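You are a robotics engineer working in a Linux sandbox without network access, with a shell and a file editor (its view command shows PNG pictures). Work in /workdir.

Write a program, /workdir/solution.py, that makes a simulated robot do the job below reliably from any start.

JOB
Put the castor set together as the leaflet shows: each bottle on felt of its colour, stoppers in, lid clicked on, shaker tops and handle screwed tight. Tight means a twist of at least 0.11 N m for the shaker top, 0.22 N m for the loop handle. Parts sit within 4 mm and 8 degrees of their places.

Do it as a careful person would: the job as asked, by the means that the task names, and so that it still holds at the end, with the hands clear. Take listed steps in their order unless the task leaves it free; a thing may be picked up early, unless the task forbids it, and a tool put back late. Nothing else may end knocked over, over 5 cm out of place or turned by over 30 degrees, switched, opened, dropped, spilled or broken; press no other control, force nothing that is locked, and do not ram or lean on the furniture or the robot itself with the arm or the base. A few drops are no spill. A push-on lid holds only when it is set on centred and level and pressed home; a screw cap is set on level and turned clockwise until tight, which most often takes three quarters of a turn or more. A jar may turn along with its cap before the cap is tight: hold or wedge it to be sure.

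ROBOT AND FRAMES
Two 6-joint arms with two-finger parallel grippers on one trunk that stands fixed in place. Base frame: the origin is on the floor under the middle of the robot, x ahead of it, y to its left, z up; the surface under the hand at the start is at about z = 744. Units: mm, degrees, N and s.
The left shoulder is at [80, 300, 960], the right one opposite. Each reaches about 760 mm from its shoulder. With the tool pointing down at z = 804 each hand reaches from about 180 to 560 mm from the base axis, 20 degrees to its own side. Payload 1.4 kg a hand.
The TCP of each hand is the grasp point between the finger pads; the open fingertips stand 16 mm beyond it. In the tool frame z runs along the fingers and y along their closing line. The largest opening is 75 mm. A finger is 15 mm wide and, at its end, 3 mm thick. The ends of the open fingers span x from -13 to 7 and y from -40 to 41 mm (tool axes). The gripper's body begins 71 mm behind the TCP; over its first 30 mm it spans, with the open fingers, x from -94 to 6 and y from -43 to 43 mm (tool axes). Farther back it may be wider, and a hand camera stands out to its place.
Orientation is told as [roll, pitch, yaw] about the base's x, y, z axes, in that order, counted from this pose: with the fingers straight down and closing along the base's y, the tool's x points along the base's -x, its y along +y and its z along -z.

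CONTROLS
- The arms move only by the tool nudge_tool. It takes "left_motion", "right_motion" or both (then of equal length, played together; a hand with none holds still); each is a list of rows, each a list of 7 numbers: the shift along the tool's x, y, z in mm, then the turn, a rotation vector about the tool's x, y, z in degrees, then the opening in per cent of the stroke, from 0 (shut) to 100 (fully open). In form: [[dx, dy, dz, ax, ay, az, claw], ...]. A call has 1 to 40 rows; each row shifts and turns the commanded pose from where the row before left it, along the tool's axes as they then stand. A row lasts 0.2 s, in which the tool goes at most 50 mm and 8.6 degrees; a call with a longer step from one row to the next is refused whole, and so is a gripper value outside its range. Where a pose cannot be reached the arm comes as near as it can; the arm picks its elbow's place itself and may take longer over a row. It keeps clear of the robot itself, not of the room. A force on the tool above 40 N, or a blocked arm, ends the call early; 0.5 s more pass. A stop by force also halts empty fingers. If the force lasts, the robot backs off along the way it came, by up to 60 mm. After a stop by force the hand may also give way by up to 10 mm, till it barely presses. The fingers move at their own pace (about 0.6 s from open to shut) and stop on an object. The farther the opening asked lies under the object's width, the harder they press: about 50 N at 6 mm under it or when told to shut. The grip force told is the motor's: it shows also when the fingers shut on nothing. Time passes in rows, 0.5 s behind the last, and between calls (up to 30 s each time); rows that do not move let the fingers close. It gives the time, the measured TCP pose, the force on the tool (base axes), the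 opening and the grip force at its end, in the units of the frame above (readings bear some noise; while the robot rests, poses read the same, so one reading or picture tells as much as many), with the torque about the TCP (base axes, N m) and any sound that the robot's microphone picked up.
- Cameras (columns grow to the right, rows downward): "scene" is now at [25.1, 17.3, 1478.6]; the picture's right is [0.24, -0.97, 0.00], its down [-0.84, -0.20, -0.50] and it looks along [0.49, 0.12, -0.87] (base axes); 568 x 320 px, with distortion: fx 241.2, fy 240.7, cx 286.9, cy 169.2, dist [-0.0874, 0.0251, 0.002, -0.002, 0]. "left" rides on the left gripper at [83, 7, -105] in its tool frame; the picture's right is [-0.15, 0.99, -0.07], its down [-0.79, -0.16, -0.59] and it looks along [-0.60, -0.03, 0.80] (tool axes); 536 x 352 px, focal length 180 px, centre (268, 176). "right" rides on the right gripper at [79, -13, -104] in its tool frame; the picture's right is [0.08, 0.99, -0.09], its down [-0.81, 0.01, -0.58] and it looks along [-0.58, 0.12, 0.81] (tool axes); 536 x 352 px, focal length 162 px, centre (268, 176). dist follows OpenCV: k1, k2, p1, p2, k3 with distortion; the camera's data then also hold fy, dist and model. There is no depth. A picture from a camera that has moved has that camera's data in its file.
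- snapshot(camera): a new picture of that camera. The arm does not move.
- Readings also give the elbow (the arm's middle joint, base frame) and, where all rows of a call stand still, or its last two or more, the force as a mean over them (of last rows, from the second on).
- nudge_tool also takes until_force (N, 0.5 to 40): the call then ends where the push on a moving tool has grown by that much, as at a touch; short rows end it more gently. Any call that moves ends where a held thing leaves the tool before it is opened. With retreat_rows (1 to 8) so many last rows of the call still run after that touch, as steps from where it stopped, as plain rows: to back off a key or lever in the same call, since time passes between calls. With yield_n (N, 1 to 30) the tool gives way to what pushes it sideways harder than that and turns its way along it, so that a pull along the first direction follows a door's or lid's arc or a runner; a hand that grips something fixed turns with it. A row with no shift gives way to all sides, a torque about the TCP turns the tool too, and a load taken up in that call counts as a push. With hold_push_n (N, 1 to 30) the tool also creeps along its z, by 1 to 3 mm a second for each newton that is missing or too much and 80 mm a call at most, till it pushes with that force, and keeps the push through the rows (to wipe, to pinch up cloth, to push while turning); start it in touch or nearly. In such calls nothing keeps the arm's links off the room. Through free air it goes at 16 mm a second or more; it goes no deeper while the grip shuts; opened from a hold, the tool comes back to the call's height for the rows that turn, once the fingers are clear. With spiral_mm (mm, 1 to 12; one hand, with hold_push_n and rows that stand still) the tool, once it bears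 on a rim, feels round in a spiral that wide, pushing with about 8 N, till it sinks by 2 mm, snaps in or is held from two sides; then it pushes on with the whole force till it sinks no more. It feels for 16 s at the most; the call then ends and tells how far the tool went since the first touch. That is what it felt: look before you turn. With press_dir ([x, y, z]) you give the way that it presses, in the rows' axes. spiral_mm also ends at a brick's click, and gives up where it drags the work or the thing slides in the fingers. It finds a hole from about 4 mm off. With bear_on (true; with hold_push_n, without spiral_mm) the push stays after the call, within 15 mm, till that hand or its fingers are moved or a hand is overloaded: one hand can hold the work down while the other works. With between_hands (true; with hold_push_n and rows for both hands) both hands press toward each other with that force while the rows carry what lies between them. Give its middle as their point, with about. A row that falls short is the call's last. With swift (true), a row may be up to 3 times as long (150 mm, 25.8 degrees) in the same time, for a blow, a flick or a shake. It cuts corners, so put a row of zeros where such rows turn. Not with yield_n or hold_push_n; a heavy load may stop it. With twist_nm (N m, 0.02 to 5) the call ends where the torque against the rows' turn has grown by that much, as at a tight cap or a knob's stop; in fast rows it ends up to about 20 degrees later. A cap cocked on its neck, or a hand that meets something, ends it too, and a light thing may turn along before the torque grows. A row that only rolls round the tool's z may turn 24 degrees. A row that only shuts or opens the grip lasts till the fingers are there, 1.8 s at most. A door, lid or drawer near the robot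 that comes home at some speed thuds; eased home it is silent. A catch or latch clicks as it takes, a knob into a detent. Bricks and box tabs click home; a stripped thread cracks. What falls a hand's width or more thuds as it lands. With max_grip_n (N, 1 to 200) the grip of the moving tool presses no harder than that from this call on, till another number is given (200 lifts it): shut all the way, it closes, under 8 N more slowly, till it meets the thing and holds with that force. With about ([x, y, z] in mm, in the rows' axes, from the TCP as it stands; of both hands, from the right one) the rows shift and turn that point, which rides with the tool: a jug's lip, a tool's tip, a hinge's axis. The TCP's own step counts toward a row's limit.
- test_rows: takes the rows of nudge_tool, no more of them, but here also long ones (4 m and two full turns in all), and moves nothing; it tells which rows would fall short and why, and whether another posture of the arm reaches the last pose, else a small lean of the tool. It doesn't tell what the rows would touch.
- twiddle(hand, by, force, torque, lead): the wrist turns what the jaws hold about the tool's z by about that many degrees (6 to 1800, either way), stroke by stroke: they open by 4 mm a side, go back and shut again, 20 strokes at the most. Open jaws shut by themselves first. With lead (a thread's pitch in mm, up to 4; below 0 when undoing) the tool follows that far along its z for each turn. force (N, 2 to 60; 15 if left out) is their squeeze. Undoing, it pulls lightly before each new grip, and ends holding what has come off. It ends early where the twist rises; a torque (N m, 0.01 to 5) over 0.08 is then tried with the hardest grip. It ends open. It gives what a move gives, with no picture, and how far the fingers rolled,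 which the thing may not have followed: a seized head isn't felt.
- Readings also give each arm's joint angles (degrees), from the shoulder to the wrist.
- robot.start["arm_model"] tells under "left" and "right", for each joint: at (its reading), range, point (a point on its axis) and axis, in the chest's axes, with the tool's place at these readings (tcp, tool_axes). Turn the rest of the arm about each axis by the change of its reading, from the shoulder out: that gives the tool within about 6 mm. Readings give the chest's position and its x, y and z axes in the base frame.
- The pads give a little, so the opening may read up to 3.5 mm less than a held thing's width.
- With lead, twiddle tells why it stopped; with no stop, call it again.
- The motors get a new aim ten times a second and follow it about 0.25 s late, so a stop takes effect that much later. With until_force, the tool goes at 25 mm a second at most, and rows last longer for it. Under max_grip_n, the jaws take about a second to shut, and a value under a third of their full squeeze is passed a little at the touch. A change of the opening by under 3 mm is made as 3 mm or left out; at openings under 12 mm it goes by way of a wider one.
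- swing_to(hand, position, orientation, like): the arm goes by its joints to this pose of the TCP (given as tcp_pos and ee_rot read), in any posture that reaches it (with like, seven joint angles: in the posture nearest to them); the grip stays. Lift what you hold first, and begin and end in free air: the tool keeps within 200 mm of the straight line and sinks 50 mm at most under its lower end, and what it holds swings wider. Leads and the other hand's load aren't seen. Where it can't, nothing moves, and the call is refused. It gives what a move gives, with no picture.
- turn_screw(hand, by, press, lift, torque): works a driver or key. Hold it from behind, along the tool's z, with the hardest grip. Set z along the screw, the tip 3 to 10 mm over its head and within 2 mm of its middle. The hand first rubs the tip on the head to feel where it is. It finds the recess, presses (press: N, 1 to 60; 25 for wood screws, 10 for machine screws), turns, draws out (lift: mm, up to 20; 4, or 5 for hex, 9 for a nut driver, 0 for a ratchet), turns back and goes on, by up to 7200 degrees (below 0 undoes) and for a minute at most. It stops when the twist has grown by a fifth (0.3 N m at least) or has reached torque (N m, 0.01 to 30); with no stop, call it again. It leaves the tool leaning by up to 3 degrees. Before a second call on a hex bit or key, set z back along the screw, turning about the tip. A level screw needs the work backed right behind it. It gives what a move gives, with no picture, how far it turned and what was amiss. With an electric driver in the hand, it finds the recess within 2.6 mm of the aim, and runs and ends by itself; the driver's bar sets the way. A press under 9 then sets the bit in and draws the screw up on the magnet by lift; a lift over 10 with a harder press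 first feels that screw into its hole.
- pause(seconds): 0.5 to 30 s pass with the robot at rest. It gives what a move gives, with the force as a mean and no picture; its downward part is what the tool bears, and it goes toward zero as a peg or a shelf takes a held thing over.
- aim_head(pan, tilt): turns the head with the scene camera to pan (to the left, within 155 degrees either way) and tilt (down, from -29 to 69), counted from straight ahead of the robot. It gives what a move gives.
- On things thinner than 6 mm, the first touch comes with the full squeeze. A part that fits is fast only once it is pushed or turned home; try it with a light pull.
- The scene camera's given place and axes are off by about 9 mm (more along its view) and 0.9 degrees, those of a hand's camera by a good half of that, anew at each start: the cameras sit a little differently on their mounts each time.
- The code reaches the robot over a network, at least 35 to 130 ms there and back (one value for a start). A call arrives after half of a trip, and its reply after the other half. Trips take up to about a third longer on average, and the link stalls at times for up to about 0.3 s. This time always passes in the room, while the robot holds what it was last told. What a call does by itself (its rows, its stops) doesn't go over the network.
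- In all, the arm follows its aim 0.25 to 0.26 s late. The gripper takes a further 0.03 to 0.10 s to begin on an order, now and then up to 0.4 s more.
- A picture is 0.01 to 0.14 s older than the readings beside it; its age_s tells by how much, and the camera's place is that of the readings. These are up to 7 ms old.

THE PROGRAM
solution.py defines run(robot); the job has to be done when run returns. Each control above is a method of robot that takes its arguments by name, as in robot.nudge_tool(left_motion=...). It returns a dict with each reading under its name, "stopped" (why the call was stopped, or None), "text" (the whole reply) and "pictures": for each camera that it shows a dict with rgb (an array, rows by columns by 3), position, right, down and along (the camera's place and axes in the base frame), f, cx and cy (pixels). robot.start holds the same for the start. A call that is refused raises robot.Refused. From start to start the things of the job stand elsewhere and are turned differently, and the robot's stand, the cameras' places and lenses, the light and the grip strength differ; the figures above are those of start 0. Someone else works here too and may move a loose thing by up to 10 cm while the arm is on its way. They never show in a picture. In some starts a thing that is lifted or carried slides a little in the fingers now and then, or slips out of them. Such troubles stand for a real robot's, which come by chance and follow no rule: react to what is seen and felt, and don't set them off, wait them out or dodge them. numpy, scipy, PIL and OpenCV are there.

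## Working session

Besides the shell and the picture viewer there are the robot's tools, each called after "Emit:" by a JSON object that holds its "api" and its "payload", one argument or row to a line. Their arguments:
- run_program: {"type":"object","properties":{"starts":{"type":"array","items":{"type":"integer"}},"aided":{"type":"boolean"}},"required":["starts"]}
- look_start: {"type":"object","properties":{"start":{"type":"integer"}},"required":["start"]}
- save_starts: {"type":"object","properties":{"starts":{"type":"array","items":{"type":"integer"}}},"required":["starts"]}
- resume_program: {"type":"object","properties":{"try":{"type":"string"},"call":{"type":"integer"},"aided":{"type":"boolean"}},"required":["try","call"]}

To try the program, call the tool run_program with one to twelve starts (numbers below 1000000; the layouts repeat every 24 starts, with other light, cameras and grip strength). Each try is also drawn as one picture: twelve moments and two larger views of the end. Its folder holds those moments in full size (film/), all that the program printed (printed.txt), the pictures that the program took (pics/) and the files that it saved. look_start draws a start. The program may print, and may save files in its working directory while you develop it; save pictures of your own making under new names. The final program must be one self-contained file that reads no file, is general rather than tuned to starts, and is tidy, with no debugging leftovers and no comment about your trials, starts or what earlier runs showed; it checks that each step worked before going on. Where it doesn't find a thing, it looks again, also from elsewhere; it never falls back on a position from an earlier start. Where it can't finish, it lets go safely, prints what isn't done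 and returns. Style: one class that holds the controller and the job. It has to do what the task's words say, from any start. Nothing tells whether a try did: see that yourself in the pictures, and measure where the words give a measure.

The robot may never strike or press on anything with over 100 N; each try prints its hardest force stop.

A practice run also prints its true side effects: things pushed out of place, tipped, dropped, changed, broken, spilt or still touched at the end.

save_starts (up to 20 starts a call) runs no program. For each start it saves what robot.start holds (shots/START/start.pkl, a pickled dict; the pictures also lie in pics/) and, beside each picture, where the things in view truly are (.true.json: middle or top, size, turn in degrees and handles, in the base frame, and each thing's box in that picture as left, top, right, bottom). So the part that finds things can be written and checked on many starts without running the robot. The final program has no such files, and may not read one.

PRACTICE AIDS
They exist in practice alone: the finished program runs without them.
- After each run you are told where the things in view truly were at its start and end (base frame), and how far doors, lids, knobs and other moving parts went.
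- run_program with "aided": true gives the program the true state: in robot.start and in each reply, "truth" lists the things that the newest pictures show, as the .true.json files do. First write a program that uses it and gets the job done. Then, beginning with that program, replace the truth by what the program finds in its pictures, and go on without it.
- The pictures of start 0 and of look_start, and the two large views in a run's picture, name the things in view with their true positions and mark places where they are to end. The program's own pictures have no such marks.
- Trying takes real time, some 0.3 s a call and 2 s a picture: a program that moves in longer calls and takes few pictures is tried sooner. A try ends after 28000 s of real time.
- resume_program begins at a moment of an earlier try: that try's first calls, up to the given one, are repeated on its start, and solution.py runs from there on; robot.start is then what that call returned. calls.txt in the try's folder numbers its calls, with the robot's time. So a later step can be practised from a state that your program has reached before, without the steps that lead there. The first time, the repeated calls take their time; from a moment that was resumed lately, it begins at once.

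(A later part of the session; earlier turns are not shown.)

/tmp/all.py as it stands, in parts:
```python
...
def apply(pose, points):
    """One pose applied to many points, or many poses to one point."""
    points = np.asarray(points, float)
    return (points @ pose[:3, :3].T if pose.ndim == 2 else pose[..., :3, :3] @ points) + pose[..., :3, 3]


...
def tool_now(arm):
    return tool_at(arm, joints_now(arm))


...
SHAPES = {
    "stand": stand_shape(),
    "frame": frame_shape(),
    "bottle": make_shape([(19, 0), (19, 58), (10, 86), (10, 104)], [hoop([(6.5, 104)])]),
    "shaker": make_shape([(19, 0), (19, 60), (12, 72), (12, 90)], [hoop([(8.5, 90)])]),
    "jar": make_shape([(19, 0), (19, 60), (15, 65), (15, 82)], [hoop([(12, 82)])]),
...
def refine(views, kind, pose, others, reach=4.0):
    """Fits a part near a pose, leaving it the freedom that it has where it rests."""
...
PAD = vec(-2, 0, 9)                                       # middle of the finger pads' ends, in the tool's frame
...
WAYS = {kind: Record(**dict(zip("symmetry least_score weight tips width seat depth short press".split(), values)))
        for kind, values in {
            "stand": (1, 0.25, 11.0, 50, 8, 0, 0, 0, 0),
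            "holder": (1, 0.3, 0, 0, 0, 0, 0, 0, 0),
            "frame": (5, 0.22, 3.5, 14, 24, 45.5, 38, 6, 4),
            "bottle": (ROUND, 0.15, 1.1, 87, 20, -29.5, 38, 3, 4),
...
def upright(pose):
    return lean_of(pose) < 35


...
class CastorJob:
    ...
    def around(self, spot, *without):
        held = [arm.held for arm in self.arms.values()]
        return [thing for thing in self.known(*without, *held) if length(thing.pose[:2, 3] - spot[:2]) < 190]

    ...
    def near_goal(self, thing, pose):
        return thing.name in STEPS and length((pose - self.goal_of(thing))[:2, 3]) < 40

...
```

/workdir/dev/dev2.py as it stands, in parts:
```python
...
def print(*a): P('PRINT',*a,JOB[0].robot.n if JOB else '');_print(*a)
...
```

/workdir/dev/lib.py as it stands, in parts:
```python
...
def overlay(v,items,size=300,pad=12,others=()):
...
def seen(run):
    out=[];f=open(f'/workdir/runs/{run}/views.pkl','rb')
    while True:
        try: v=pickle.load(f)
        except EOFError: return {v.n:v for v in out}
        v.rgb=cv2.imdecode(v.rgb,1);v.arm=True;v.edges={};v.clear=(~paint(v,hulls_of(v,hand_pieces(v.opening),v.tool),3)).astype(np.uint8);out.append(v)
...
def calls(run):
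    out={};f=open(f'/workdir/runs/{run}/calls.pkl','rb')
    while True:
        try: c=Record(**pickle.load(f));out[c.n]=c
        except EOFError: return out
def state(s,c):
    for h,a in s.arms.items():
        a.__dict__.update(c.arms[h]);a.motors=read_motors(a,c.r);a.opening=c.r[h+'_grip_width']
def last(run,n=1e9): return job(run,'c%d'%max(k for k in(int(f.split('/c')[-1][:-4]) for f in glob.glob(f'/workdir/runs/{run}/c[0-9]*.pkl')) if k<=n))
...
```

View /workdir/v.png

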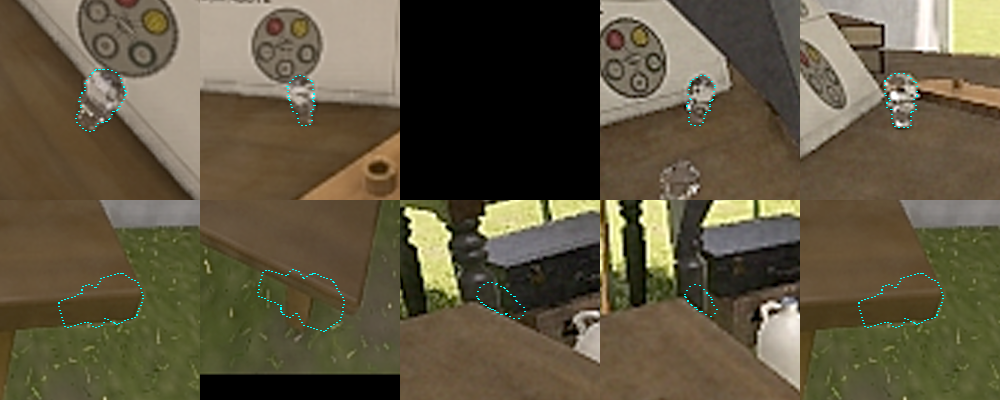

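```bash
cd /workdir/dev && grep -A200 -m1 '# HANDLE' ../runs/039_start16/log.txt | grep -v stroke | cut -c1-175 | head -64; echo ===24; grep -A200 -m1 '# HANDLE' ../runs/039_start24/log.txt | grep -v stroke | cut -c1-150 | head -52
```

```text
# HANDLE c898 t 1921
STAGE handle [ 435.  -428.8] right 42 41 55.2 cost 13.7 14.3
  fit 905 handle 3 [ 0.1  0.1  0.  -0.1  0.1 -0. ] 40 e-t [1.5 2.  2.6] t92 y-105
MOVED [-0.8  7.7 11.5] [-5.  0. -1.] 911 50.6 e-t [7.7 4.3 5.6] t81 y-102
!! 912 stopped in row 5 (right hand): the held thing left the tool; the commanded pose is now the measured one
PRINT Trying again: the handle has slipped out of the fingers. 914
# HANDLE c914 t 1982
FOUND handle e-t [ 7.7  0.7 -1.2] t88 y-109 924
STAGE handle [ 435.  -428.8] right 37 45 55.2 cost 66.3 14.5
  fit 930 handle 3 [ 0.1  0.1  0.3  0.2 -0.1 -0. ] 37 e-t [4.4 2.  4.8] t88 y-109
PRINT Trying again: a pose is out of reach. 930
# HANDLE c933 t 2044
FOUND handle e-t [2.4 1.4 2.9] t88 y-109 943
STAGE handle [427.2 462.8] left 26 41 55.2 cost 46.8 14.3
  fit 950 handle 3 [ 0.   0.   0.  -0.   0.   0.1] 42 e-t [2.2 1.8 2.5] t88 y-109
PRINT Trying again: the hand does not get to the handle. 956
# HANDLE c959 t 2121
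FOUND handle e-t [4.4 2.  2.2] t88 y-109 970
 plan left 35 -37 55.2 cost 60.5 24.7
  fit 977 handle 3 [-0.1  0.   0.   0.  -0.  -0. ] 40 e-t [2.6 1.8 2.5] t88 y-109
PRINT Trying again: the fingers missed the handle. 986
# HANDLE c989 t 2213
FOUND handle e-t [1.2 1.6 3.3] t92 y-89 1000
STAGE handle [ 435.  -428.8] right 38 37 55.2 cost 13.6 14.1
  fit 1006 handle 3 [-0.1 -0.2 -0.  -0.3 -0.   0. ] 41 e-t [2.3 2.  3.1] t92 y-89
MOVED [27.  -8.2  7.9] [-1.  9.  8.] 1012 50.8 e-t [-9.8 -1.9  4.5] t79 y-92
!! 1013 stopped in row 27 (right hand): the held thing left the tool; the commanded pose is now the measured one
PRINT Trying again: the handle has slipped out of the fingers. 1015
# HANDLE c1015 t 2301
FOUND handle e-t [2.8 0.2 2.9] t91 y-141 1025
STAGE handle [ 435.  -428.8] right 6 19 55.2 cost 13.7 13.3
  fit 1032 handle 3 [ 0.1  0.1 -0.1 -0.1 -0.   0.1] 54 e-t [3.  0.6 2.8] t91 y-141
!! 1037 stopped in row 6 (right hand): the held thing left the tool; the commanded pose is now the measured one
PRINT Trying again: the handle has slipped out of the fingers. 1039
# HANDLE c1039 t 2385
FOUND handle e-t [ 2.1 -0.5  4. ] t91 y-130 1049
STAGE handle [ 435.  -428.8] right 33 32 23.7 cost 20.6 6.5
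  fit 1055 handle 3 [ 0.  -0.1 -0.1 -0.   0.  -0. ] 54 e-t [ 3.5 -0.6  3.4] t91 y-130
MOVED [ 0.5 -1.2  0.6] [0. 0. 1.] 1061 21.6 e-t [ 2.5 -1.3  3.5] t91 y-130
  press 1067 [ 0.6 -0.7  0.3] -4,1,3.1:1 -4,1,3.0:3 -4,1,3.1:4 21.6
  fit 1073 handle 2 [ 0.   0.  -0.   0.2 -0.1  0.2] 56 e-t [ 2.8 -2.   2.8] t91 y-179
# HANDLE c1073 t 2478
 plan right -23 70 23.7 cost 6.0 6.6
  fit 1079 handle 3 [ 0.   0.  -0.1  0.   0.   0.1] 59 e-t [ 2.  -0.5  3.2] t91 y-179
MOVED [-0.2  0.5 -0.1] [-0. -0.  0.] 1085 21.8 e-t [ 1.5 -0.2  3.9] t92 y-179
  side 1096 [2.1 1.4 0.7 0.  0.  0. ] 46 [ 2.4  1.8  0.5 -0.7  0.7  1.5] 48 e-t [-1.3 -0.4 -0.5] t1 y131
MOVED [-0.2  0.3 -0. ] [ 0. -0. -0.] 1096 21.8 e-t [-1.5 -0.1 -0.2] t1 y131
  press 1103 [0.1 0.2 0.2] -0,0,2.0:3 -1,1,2.5:5 21.8
  press 1114 [-0.4  0.3  0.4] -0,-0,-1.2:4 -1,-0,-1.3:5 -1,0,-0.8:7 21.8
  thread 49 e-t [-1.2  1.1  1.1] t0 y81
  fit 1124 handle 2 [ 1.3 -0.1 -2.4  0.   0.  -1.7] 41 e-t [0.1 1.1 1.2] t0 y81
  => [ 0.  -0.  -7.5] e-t [-1.2  1.2  1.1] t0 y74
  fit 1341 handle 5 [ 1.3  0.9 -0.7  0.   0.   1. ] 31 e-t [0.1 2.1 0.5] t0 y74
  fit 1341 lid 5 [-0.6  0.2  0.1] 42 e-t [0.3 0.7 1.4] t0 y5
  fit 1341 top 1 5 [2.6 1.3 0.4] 52 e-t [0.2 1.2 1.9] t0 y-147
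  fit 1341 top 2 5 [-0.5  0.1  1.3] 37 e-t [-0.4  0.3  2.2] t0 y-169
  fit 1341 stopper 1 5 [-0.7 -1.2 -1.4] 30 e-t [-0.   0.9  1.8] t0 y54
  fit 1341 stopper 2 5 [-0.7  1.2 -0.5] 23 e-t [-0.4  2.   1.6] t0 y81
END 1342 t 2982.3 MB 391 cpu 490.5
VERDICT y 1 1/-1; r 1 0/-1; w 2 0/1; g 1 0/1; b 2 0/0 handle 0/0 tilt 0
PRINT The castor set is assembled. 1342
===24
# HANDLE c874 t 1915
 plan left -32 60 23.6 cost 15.4 5.5
  fit 880 handle 3 [ 0.  -0.1  0.1 -0.   0.  -0.5] 44 e-t [0.5 2.5 0.4] t92 y-53
MOVED [ 0.6 -1.2  0.2] [ 1. -0. -1.] 887 21.6 e-t [0.7 2.7 2.6] t92 y-52
SWUNG 899 [ 1.2 -0.1 -2.2  0.   0.   0. ] 22 [ 5.   2.  -1.4  0.1 -5.6  0.7] 43 e-t [-6.4  3.7  0.7] t5 y56
MOVED [-0.1  0.8  0.2] [-0.  0.  0.] 899 21.3 e-t [-6.1  4.   0.7] t5 y56
  press 908 [ 0.2  0.2 -0.8] 2,-1,3.0:2 2,-1,3.2:6 21.3
  press 917 [-0.4 -0.2 -0.2] 1,-1,2.3:4 1,-1,2.3:4 21.3
  press 924 [-0.4  0.4 -0.3] 1,-1,2.2:3 2,-1,2.2:6 21.3
  press 933 [0.4 0.2 0.3] 0,-2,2.7:2 -0,-3,2.2:4 21.3
  press 941 [-0.4  0.3 -0.4] 3,-2,4.0:2 3,-2,4.0:3 21.3
  press 954 [ 0.1 -0.6 -0.1] 4,-1,4.1:3 4,-1,4.1:3 21.3
  press 962 [-0.2 -0.5  0.1] 4,-1,3.9:2 4,-1,4.1:5 21.3
  press 971 [0.  0.5 0.4] 2,-1,4.1:3 3,-1,4.1:4 21.0
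SWUNG 984 [ 5.   2.3 -6.4  0.   0.   0. ] 12 [ 5.   0.7 -4.5 -1.  11.1  0.6] 40 e-t [-6.9  4.3  5. ] t11 y56
MOVED [-1.3  1.4 -0. ] [-0.  0.  1.] 984 21.0 e-t [-6.1  4.2  6. ] t11 y56
  press 996 [-0.2  0.  -0.1] 5,-1,6.8:1 5,-2,6.8:3 21.0
  press 1004 [ 0.3 -0.4  0.6] -0,-0,2.2:2 -0,-1,2.2:4 21.0
  press 1013 [-0.4 -0.4 -0.5] 2,-0,3.2:4 2,-0,3.1:5 21.0
  press 1022 [ 0.  -0.5 -0.3] 2,-0,3.7:3 1,-1,3.7:4 21.0
  press 1030 [-0.2 -0.2  0.4] 2,-1,3.6:3 2,-1,3.6:4 21.0
  press 1039 [ 0.5 -0.5  0.5] 2,-0,4.2:2 2,-1,4.1:4 21.0
  press 1046 [ 0.3 -0.1 -0. ] 3,-1,4.7:3 2,-1,4.6:4 21.0
  press 1054 [-0.3 -0.2 -0. ] 2,-1,4.7:2 2,-1,4.8:3 21.0
  press 1062 [-0.5 -0.2 -0.8] 3,-1,4.8:1 3,-0,4.7:3 21.0
  press 1072 [-0.2 -0.4  0.4] 3,-1,4.7:2 3,-1,4.4:3 21.0
  press 1080 [-0.6 -0.2 -0.3] 2,-1,4.2:2 2,-1,4.2:3 21.0
  press 1089 [ 0.1 -0.6  0.6] 3,-0,4.0:3 2,-0,4.0:3 21.0
  press 1098 [0.2 0.  0.7] 3,-1,3.3:3 3,-1,3.1:5 21.0
  press 1109 [-0.2  0.4  0.3] 2,-0,3.8:1 1,-0,3.7:2 21.0
  press 1118 [ 0.2 -0.6 -0.8] 2,-0,3.9:3 2,-1,3.8:4 21.0
  press 1125 [ 0.1  0.2 -0.3] 2,-1,4.4:2 2,-1,4.3:4 21.0
  press 1137 [ 0.1 -0.3 -0.4] 2,0,4.9:4 2,-1,4.5:4 21.0
  press 1147 [0.3 0.1 0. ] 2,-1,4.6:3 2,-2,4.8:3 21.0
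  press 1155 [ 0.5  0.2 -0.4] -1,1,-5.3:4 -1,0,-5.6:5 -0,-0,-5.6:8 21.3
LOOSE 0 e-t [-6.1  4.9  4.7] t18 y57
  press 1171 [ 0.6  0.2 -0.6] -2,-0,-5.8:2 -0,-0,-6.1:5 -1,-1,-5.9:6 21.3
LOOSE 0 e-t [-6.7  5.2  4.9] t20 y57
PRINT Trying again: the handle does not go into its seat. 1176
# HANDLE c1176 t 2412
  press 1185 [ 0.6  0.2 -0.6] 0,2,4.6:3 0,2,4.5:4 0,2,4.7:6 21.0
 plan left -32 60 23.6 cost 7.1 5.5
  fit 1195 handle 3 [-0.1  0.  -0.  -0.1 -0.1 -0.2] 48 e-t [-3.7  0.7  0.9] t91 y-136
MOVED [-0.4  2.9 -0.1] [-1.  0.  2.] 1202 21.9 e-t [-3.   0.1  1.1] t92 y-138
SWUNG 1213 [-0.1 -0.4 -1.4  0.   0.   0. ] 34 [ 0.5  0.8 -1.  -2.8  0.2  9.6] 40 e-t [-2.3  2.2  0.6] t2 y64
MOVED [-0.1  1.7 -0.1] [-1. -0.  1.] 1213 21.6 e-t [-2.4  2.1  0.7] t2 y64
  press 1221 [ 0.2 -0.3 -0.2] 2,-0,3.3:4 2,-1,3.1:5 21.6
  press 1229 [ 0.4 -0.7 -0.1] 1,1,2.5:3 -0,-0,0.1:6 -0,-1,0.0:7 21.6
  thread 72 e-t [-0.9  3.2 -0.2] t0 y-12
  fit 1239 handle 2 [ 1.  -1.3  0.4  0.   0.  -4.4] 34 e-t [-0.9  1.7  1.1] t0 y-12
  => [ 0.   0.  -6.4] e-t [-1.9  2.1  0.4] t0 y146
  fit 1580 handle 5 [ 0.4 -1.7 -0.6  0.   0.  -1. ] 25 e-t [-1.5  0.4 -0.3] t0 y146
```

```bash
cd /workdir/dev && export OPENBLAS_NUM_THREADS=1 && cat > c19.py <<'E'
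from lib import *
import re
for f in sorted(glob.glob('/workdir/runs/03[4569]_*/log.txt')):
    r=f.split('/')[-2];V=None;done=set()
    for l in open(f):
        m=re.match(r'FOUND (.*?) e-t \[(.*?)\] t(\d+) y-?\d+ (\d+)',l)
        if not m: continue
        e=np.array(m[2].split(),float);key=(m[1],np.hypot(*e[:2])<9,int(m[3])>45)
        if key in done and key[1]: continue
        done.add(key);V=V or seen(r);n=int(m[4]);W=[v for k,v in V.items() if n-11<=k<=n]
        try: s=last(r,n);p=[v for k,v in V.items() if k>n][0].poses[m[1]]
        except Exception: continue
        if p is None: p=last(r,n).things[m[1]].last_pose
        t=s.things[m[1]]
        if s.near_goal(t,p): continue
        g=refine(W,t.kind,p,s.around(p[:3,3],t));print(r[1:3],r[9:],m[1],'TRUE' if key[1] else 'false','lying' if not upright(p) else '',len(W),'%.2f x%.1f'%(g.score,g.score/WAYS[t.kind].least_score),g.count)
E
python3 c19.py | sort -k3,3
```

```text
39 20 blue jar TRUE lying 5 0.35 x1.9 870
35 19 frame TRUE  5 0.52 x2.4 3240
34 16 handle TRUE lying 6 0.58 x2.1 1215
35 19 handle TRUE lying 6 0.56 x2.0 1188
36 1 handle TRUE lying 6 0.55 x2.0 1146
36 16 handle TRUE lying 5 0.56 x2.0 978
36 19 handle TRUE lying 5 0.49 x1.7 1010
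36 23 handle TRUE lying 6 0.48 x1.7 1305
39 16 handle TRUE lying 5 0.48 x1.7 944
39 29 handle TRUE lying 6 0.45 x1.6 1306
35 11 lid TRUE  6 0.53 x1.8 727
36 21 lid TRUE  6 0.48 x1.6 1021
39 31 lid TRUE  6 0.50 x1.7 866
39 37 lid TRUE  6 0.51 x1.7 551
34 5 red bottle TRUE  6 0.40 x2.7 1178
39 29 red bottle TRUE  5 0.43 x2.8 966
35 8 stopper 1 TRUE lying 6 0.20 x1.3 386
39 20 stopper 2 TRUE lying 5 0.24 x1.5 300
39 20 stopper 2 false lying 6 0.21 x1.3 353
39 33 stopper 1 TRUE lying 6 0.28 x1.8 572
39 33 stopper 1 false lying 6 0.19 x1.2 411
39 33 stopper 1 false lying 6 0.21 x1.3 491
39 33 stopper 1 false lying 6 0.21 x1.3 498
39 33 stopper 1 false lying 6 0.24 x1.5 494
39 33 stopper 1 false lying 6 0.38 x2.4 55
39 34 stopper 1 false lying 5 0.19 x1.2 388
39 34 stopper 1 false lying 5 0.22 x1.4 152
39 34 stopper 1 false lying 6 0.18 x1.1 475
39 34 stopper 1 false lying 6 0.18 x1.1 82
39 34 stopper 1 false lying 6 0.19 x1.2 465
39 34 stopper 1 false lying 6 0.19 x1.2 468
39 34 stopper 1 false lying 6 0.19 x1.2 477
39 34 stopper 1 false lying 6 0.19 x1.2 479
34 2 top 2 TRUE  5 0.51 x1.7 506
34 5 top 1 false  6 0.06 x0.2 3
34 5 top 1 false  6 0.33 x1.1 349
34 9 top 1 TRUE  6 0.41 x1.4 407
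35 13 top 2 TRUE  6 0.47 x1.6 554
35 4 top 2 TRUE  6 0.46 x1.5 571
36 20 top 2 TRUE  5 0.53 x1.8 456
39 16 top 1 TRUE  6 0.50 x1.7 415
39 20 top 1 false  6 0.10 x0.3 450
39 20 top 1 false lying 6 0.24 x0.8 119
39 20 top 1 false lying 6 0.34 x1.1 402
39 20 top 1 false lying 6 0.35 x1.2 434
39 20 top 1 false lying 6 0.35 x1.2 436
39 20 top 1 false lying 6 0.37 x1.2 437
39 20 top 1 false lying 6 0.37 x1.2 441
39 20 top 1 false lying 6 0.39 x1.3 438
39 20 top 2 TRUE  5 0.53 x1.8 436
39 34 top 1 TRUE  6 0.43 x1.4 299
35 19 yellow bottle TRUE  5 0.39 x2.6 1004
```

```bash
cd /workdir/dev && export OPENBLAS_NUM_THREADS=1 && cat > c20.py <<'E'
from lib import *
r='039_start24';C=calls(r);s=last(r,880);a=s.arms['left'];pt=None
for n in range(884,1110):
    c=C[n]
    if c.k=='snapshot': continue
    state(s,c);T=tool_now(a);x=[x for x in c.truth if x['name']=='loop handle']
    if not x: continue
    x=x[0];k=(x['tilt'],)
    if k!=pt: print(n,[x for x in c.st if x not in('drive','follow')][-1][:7],apply(T,PAD).round(1),'tilt %.1f'%np.degrees(np.arctan2(-T[2,0],-T[2,2])),c.r['left_wrist_force'],a.opening,c.r['left_grip_force'],x['centre'],x['tilt'],x['size'])
    pt=k
V=seen(r);N=[n for n in V if 887<=n<=899];print(N)
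ims=[overlay(V[n],[(SHAPES['handle'],V[n].tool@V[n].grip if V[n].held else V[n].poses['handle'])],300,15) for n in N]
cv2.imwrite('/workdir/v.png',np.vstack([np.hstack(ims[:3]),np.hstack(ims[3:6])])[...,::-1])
E
python3 c20.py | head -40; grep -h -A7 -E '^(STAGE handle| plan).* (4[5-9]|5[0-9])\.[0-9] cost' ../runs/0[23]*/log.txt | grep -E 'STAGE handle|plan|slipped|MOVED|held' | cut -c1-110 | head -30
```

```text
884 bear [622.6   5.7 758.2] tilt -31.6 [3.4, -3.6, 1.2] 38.7 0.1 [619.0, -1.0, 755.0] 92 [57.0, 26.0, 149.0]
888 travel [410.1  99.6 950.6] tilt 44.5 [4.9, -4.3, -0.1] 21.6 50.5 [418.0, 102.0, 954.0] 19 [57.0, 26.0, 149.0]
889 travel [411.6  98.9 954.7] tilt 49.4 [4.3, -4.3, -1.1] 21.6 50.1 [417.0, 103.0, 958.0] 8 [57.0, 26.0, 149.0]
891 travel [475.1 253.1 914.2] tilt -29.9 [-0.5, 0.3, 0.3] 21.6 50.1 [476.0, 257.0, 908.0] 88 [57.0, 26.0, 149.0]
893 travel [482.2 177.  928.1] tilt 60.3 [0.2, 0.5, 0.6] 21.3 49.3 [491.0, 173.0, 932.0] 6 [57.0, 26.0, 149.0]
895 travel [482.3 177.  928. ] tilt 60.4 [0.7, 0.7, 1.1] 21.3 49.8 [491.0, 173.0, 932.0] 5 [57.0, 26.0, 149.0]
900 glide [481.9 185.8 911.6] tilt 55.0 [-5.5, 1.2, -2.6] 21.3 49.7 [491.0, 181.0, 915.0] 1 [57.0, 26.0, 149.0]
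906 dip [485.  184.9 904.1] tilt 54.7 [-5.0, 1.2, 3.8] 21.3 49.6 [495.0, 180.0, 908.0] 3 [57.0, 26.0, 149.0]
913 dip [480.  178.5 902.5] tilt 54.3 [-3.9, 2.0, -0.1] 21.3 50.3 [489.0, 174.0, 906.0] 4 [57.0, 26.0, 149.0]
915 dip [481.2 178.1 902.7] tilt 54.3 [-6.4, 2.0, 2.7] 21.3 50.0 [491.0, 173.0, 906.0] 5 [57.0, 26.0, 149.0]
921 dip [482.4 178.3 903. ] tilt 54.4 [-4.3, 2.8, 0.8] 21.3 49.6 [492.0, 174.0, 906.0] 6 [57.0, 26.0, 149.0]
924 press [483.5 177.6 902.8] tilt 54.6 [-0.3, 0.5, 5.8] 21.3 50.3 [493.0, 173.0, 906.0] 5 [57.0, 26.0, 149.0]
926 glide [480.5 180.2 909. ] tilt 54.3 [5.9, -1.2, -3.4] 21.3 49.8 [490.0, 176.0, 912.0] 6 [57.0, 26.0, 149.0]
927 settle [480.6 179.8 907.3] tilt 55.0 [-4.1, 2.1, -1.6] 21.3 50.1 [490.0, 175.0, 910.0] 5 [57.0, 26.0, 149.0]
930 dip [481.  179.2 904. ] tilt 54.5 [-5.0, 1.0, -0.3] 21.3 49.5 [491.0, 175.0, 907.0] 6 [57.0, 26.0, 149.0]
935 glide [480.  181.  912.2] tilt 55.0 [4.9, -2.0, -2.3] 21.3 49.8 [490.0, 176.0, 915.0] 5 [57.0, 26.0, 149.0]
937 dip [479.3 179.8 904.7] tilt 54.6 [-5.1, 2.2, 0.8] 21.3 49.7 [489.0, 175.0, 908.0] 6 [57.0, 26.0, 149.0]
939 dip [482.4 178.6 904.4] tilt 55.0 [-5.5, 2.3, 2.1] 21.3 50.1 [492.0, 174.0, 908.0] 8 [57.0, 26.0, 149.0]
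950 dip [479.2 178.2 905.3] tilt 54.6 [-4.4, 1.9, 0.1] 21.3 50.1 [489.0, 173.0, 908.0] 9 [57.0, 26.0, 149.0]
958 dip [480.6 176.7 905. ] tilt 54.5 [-4.2, 1.8, 1.2] 21.3 50.0 [491.0, 172.0, 908.0] 10 [57.0, 26.0, 149.0]
960 dip [483.5 175.8 904.5] tilt 54.9 [-5.6, 1.5, 2.8] 21.3 50.4 [493.0, 171.0, 908.0] 11 [57.0, 26.0, 149.0]
962 press [483.2 175.3 904.7] tilt 54.9 [1.7, 0.6, 5.0] 21.3 50.0 [493.0, 171.0, 908.0] 10 [57.0, 26.0, 149.0]
968 dip [482.1 175.7 904.9] tilt 54.8 [-5.4, 1.6, 0.7] 21.3 50.1 [492.0, 171.0, 908.0] 11 [57.0, 26.0, 149.0]
973 glide [480.6 176.9 926.2] tilt 60.2 [4.6, -2.4, -1.8] 21.0 49.9 [490.0, 172.0, 930.0] 6 [57.0, 26.0, 149.0]
974 travel [451.5 278.6 958.7] tilt 49.7 [-6.0, -3.8, -3.9] 21.0 50.0 [456.0, 268.0, 961.0] 16 [57.0, 26.0, 149.0]
976 travel [473.4 254.6 912.4] tilt -29.7 [-4.7, -0.9, -3.1] 21.0 49.6 [475.0, 258.0, 903.0] 95 [57.0, 26.0, 149.0]
978 travel [480.3 177.8 925.1] tilt 54.8 [0.6, 1.2, 0.8] 21.0 49.8 [491.0, 173.0, 924.0] 11 [57.0, 26.0, 149.0]
985 glide [481.7 185.7 911.1] tilt 66.2 [0.1, -0.8, 2.3] 21.0 50.2 [492.0, 181.0, 912.0] 1 [57.0, 26.0, 149.0]
993 dip [485.2 184.1 906.4] tilt 66.7 [-5.6, 0.5, 3.1] 21.0 50.0 [495.0, 180.0, 908.0] 2 [57.0, 26.0, 149.0]
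994 dip [486.6 183.8 906.2] tilt 66.8 [-4.5, 1.4, 3.0] 21.0 49.9 [497.0, 179.0, 907.0] 4 [57.0, 26.0, 149.0]
999 settle [478.4 177.5 909. ] tilt 65.7 [-4.4, 2.5, -1.4] 21.0 49.7 [488.0, 173.0, 910.0] 5 [57.0, 26.0, 149.0]
1000 settle [479.8 176.9 909.8] tilt 66.2 [-4.6, 2.1, -1.0] 21.0 49.8 [490.0, 172.0, 911.0] 4 [57.0, 26.0, 149.0]
1010 dip [484.8 178.8 906.2] tilt 65.5 [-3.9, 1.0, 0.4] 21.0 49.8 [495.0, 174.0, 907.0] 5 [57.0, 26.0, 149.0]
1019 dip [483.5 180.6 906.6] tilt 65.6 [-5.4, 2.3, -0.4] 21.0 49.7 [493.0, 176.0, 907.0] 6 [57.0, 26.0, 149.0]
1028 dip [484.2 181.2 906.2] tilt 66.4 [-5.3, 1.8, 2.6] 21.0 49.4 [494.0, 176.0, 908.0] 7 [57.0, 26.0, 149.0]
1037 dip [482.1 182.8 906.8] tilt 66.2 [-4.3, 1.7, 2.6] 21.0 49.7 [492.0, 178.0, 908.0] 8 [57.0, 26.0, 149.0]
1064 glide [477.6 176.4 914.8] tilt 66.3 [-0.4, 0.7, -5.6] 21.0 50.3 [487.0, 171.0, 915.0] 9 [57.0, 26.0, 149.0]
1085 dip [480.  174.6 907. ] tilt 65.7 [-5.4, 0.8, 1.1] 21.0 49.7 [490.0, 170.0, 908.0] 10 [57.0, 26.0, 149.0]
[887, 890, 892, 894, 896, 898]
STAGE handle [ 232.8 -122.2] left 31 51 55.3 cost 29.7 14.7
MOVED [17.5 -1.9  3.1] [ 0. 12.  3.] 944 50.8 e-t [-1.2 -5.4  1.2] t83 y-159
 plan left -35 56 23.7 cost 7.9 5.2
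 plan left 49 -43 55.2 cost 14.4 15.6
MOVED [ 6.1 -9.3  5. ] [1. 1. 5.] 834 50.6 e-t [3.3 0.5 1.9] t85 y-110
MOVED [6.7 0.6 4.7] [ 2.  7. -3.] 841 50.6 e-t [-1.2  0.  -2. ] t6 y147
STAGE handle [278.6 -33.6] right 15 36 54.4 cost 14.7 14.1
MOVED [25.5  3.3 12.2] [ 2. 14. -9.] 1034 50.0 e-t [2.5 3.2 2.5] t82 y-29
 plan right -30 60 23.4 cost 8.1 5.6
STAGE handle [ 314.2 -565.8] right 25 34 48.5 cost 14.7 14.3
MOVED [ 9.4  1.9 12.8] [  0. -10.   1.] 880 44.5 e-t [-0.6  2.1  1.6] t92 y120
 plan right -22 70 20.8 cost 6.1 6.4
STAGE handle [ 435.  -428.9] right 42 41 55.3 cost 13.9 14.3
MOVED [  3.5 -11.4   2.1] [6. 0. 3.] 820 50.6 e-t [ 7.6 -2.9  8.3] t78 y-103
!! 821 stopped in row 5 (right hand): the held thing left the tool; the commanded pose is now the measured one
PRINT Trying again: the handle has slipped out of the fingers. 823
STAGE handle [ 435.  -428.9] right 40 45 55.3 cost 40.6 14.6
STAGE handle [ 435.  -428.9] right 38 45 55.3 cost 39.6 14.5
MOVED [7.7 3.7 9.6] [-7. -0.  6.] 881 53.9 e-t [3.5 4.1 5.3] t81 y-108
STAGE handle [236.7  38.3] right 22 22 51.1 cost 12.9 13.9
 plan right 44 -40 21.9 cost 6.6 6.7
STAGE handle [ 232.8 -122.2] left 31 51 55.3 cost 32.9 14.7
MOVED [24.8 -4.3  2.3] [-1.  0. 13.] 868 50.6 e-t [ 1.2 -3.  -0.1] t84 y-161
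 plan left -35 56 23.8 cost 8.5 5.2
STAGE handle [278.5 -33.5] right 15 36 54.5 cost 14.5 14.1
MOVED [15.9  2.3  7.3] [ 5. -0. -9.] 1031 50.0 e-t [2.9 0.  2.2] t84 y-31
 plan right -32 60 23.4 cost 7.0 5.6
STAGE handle [ 435.  -428.8] right 42 41 55.2 cost 13.7 14.3
MOVED [-0.8  7.7 11.5] [-5.  0. -1.] 911 50.6 e-t [7.7 4.3 5.6] t81 y-102
!! 912 stopped in row 5 (right hand): the held thing left the tool; the commanded pose is now the measured one
```

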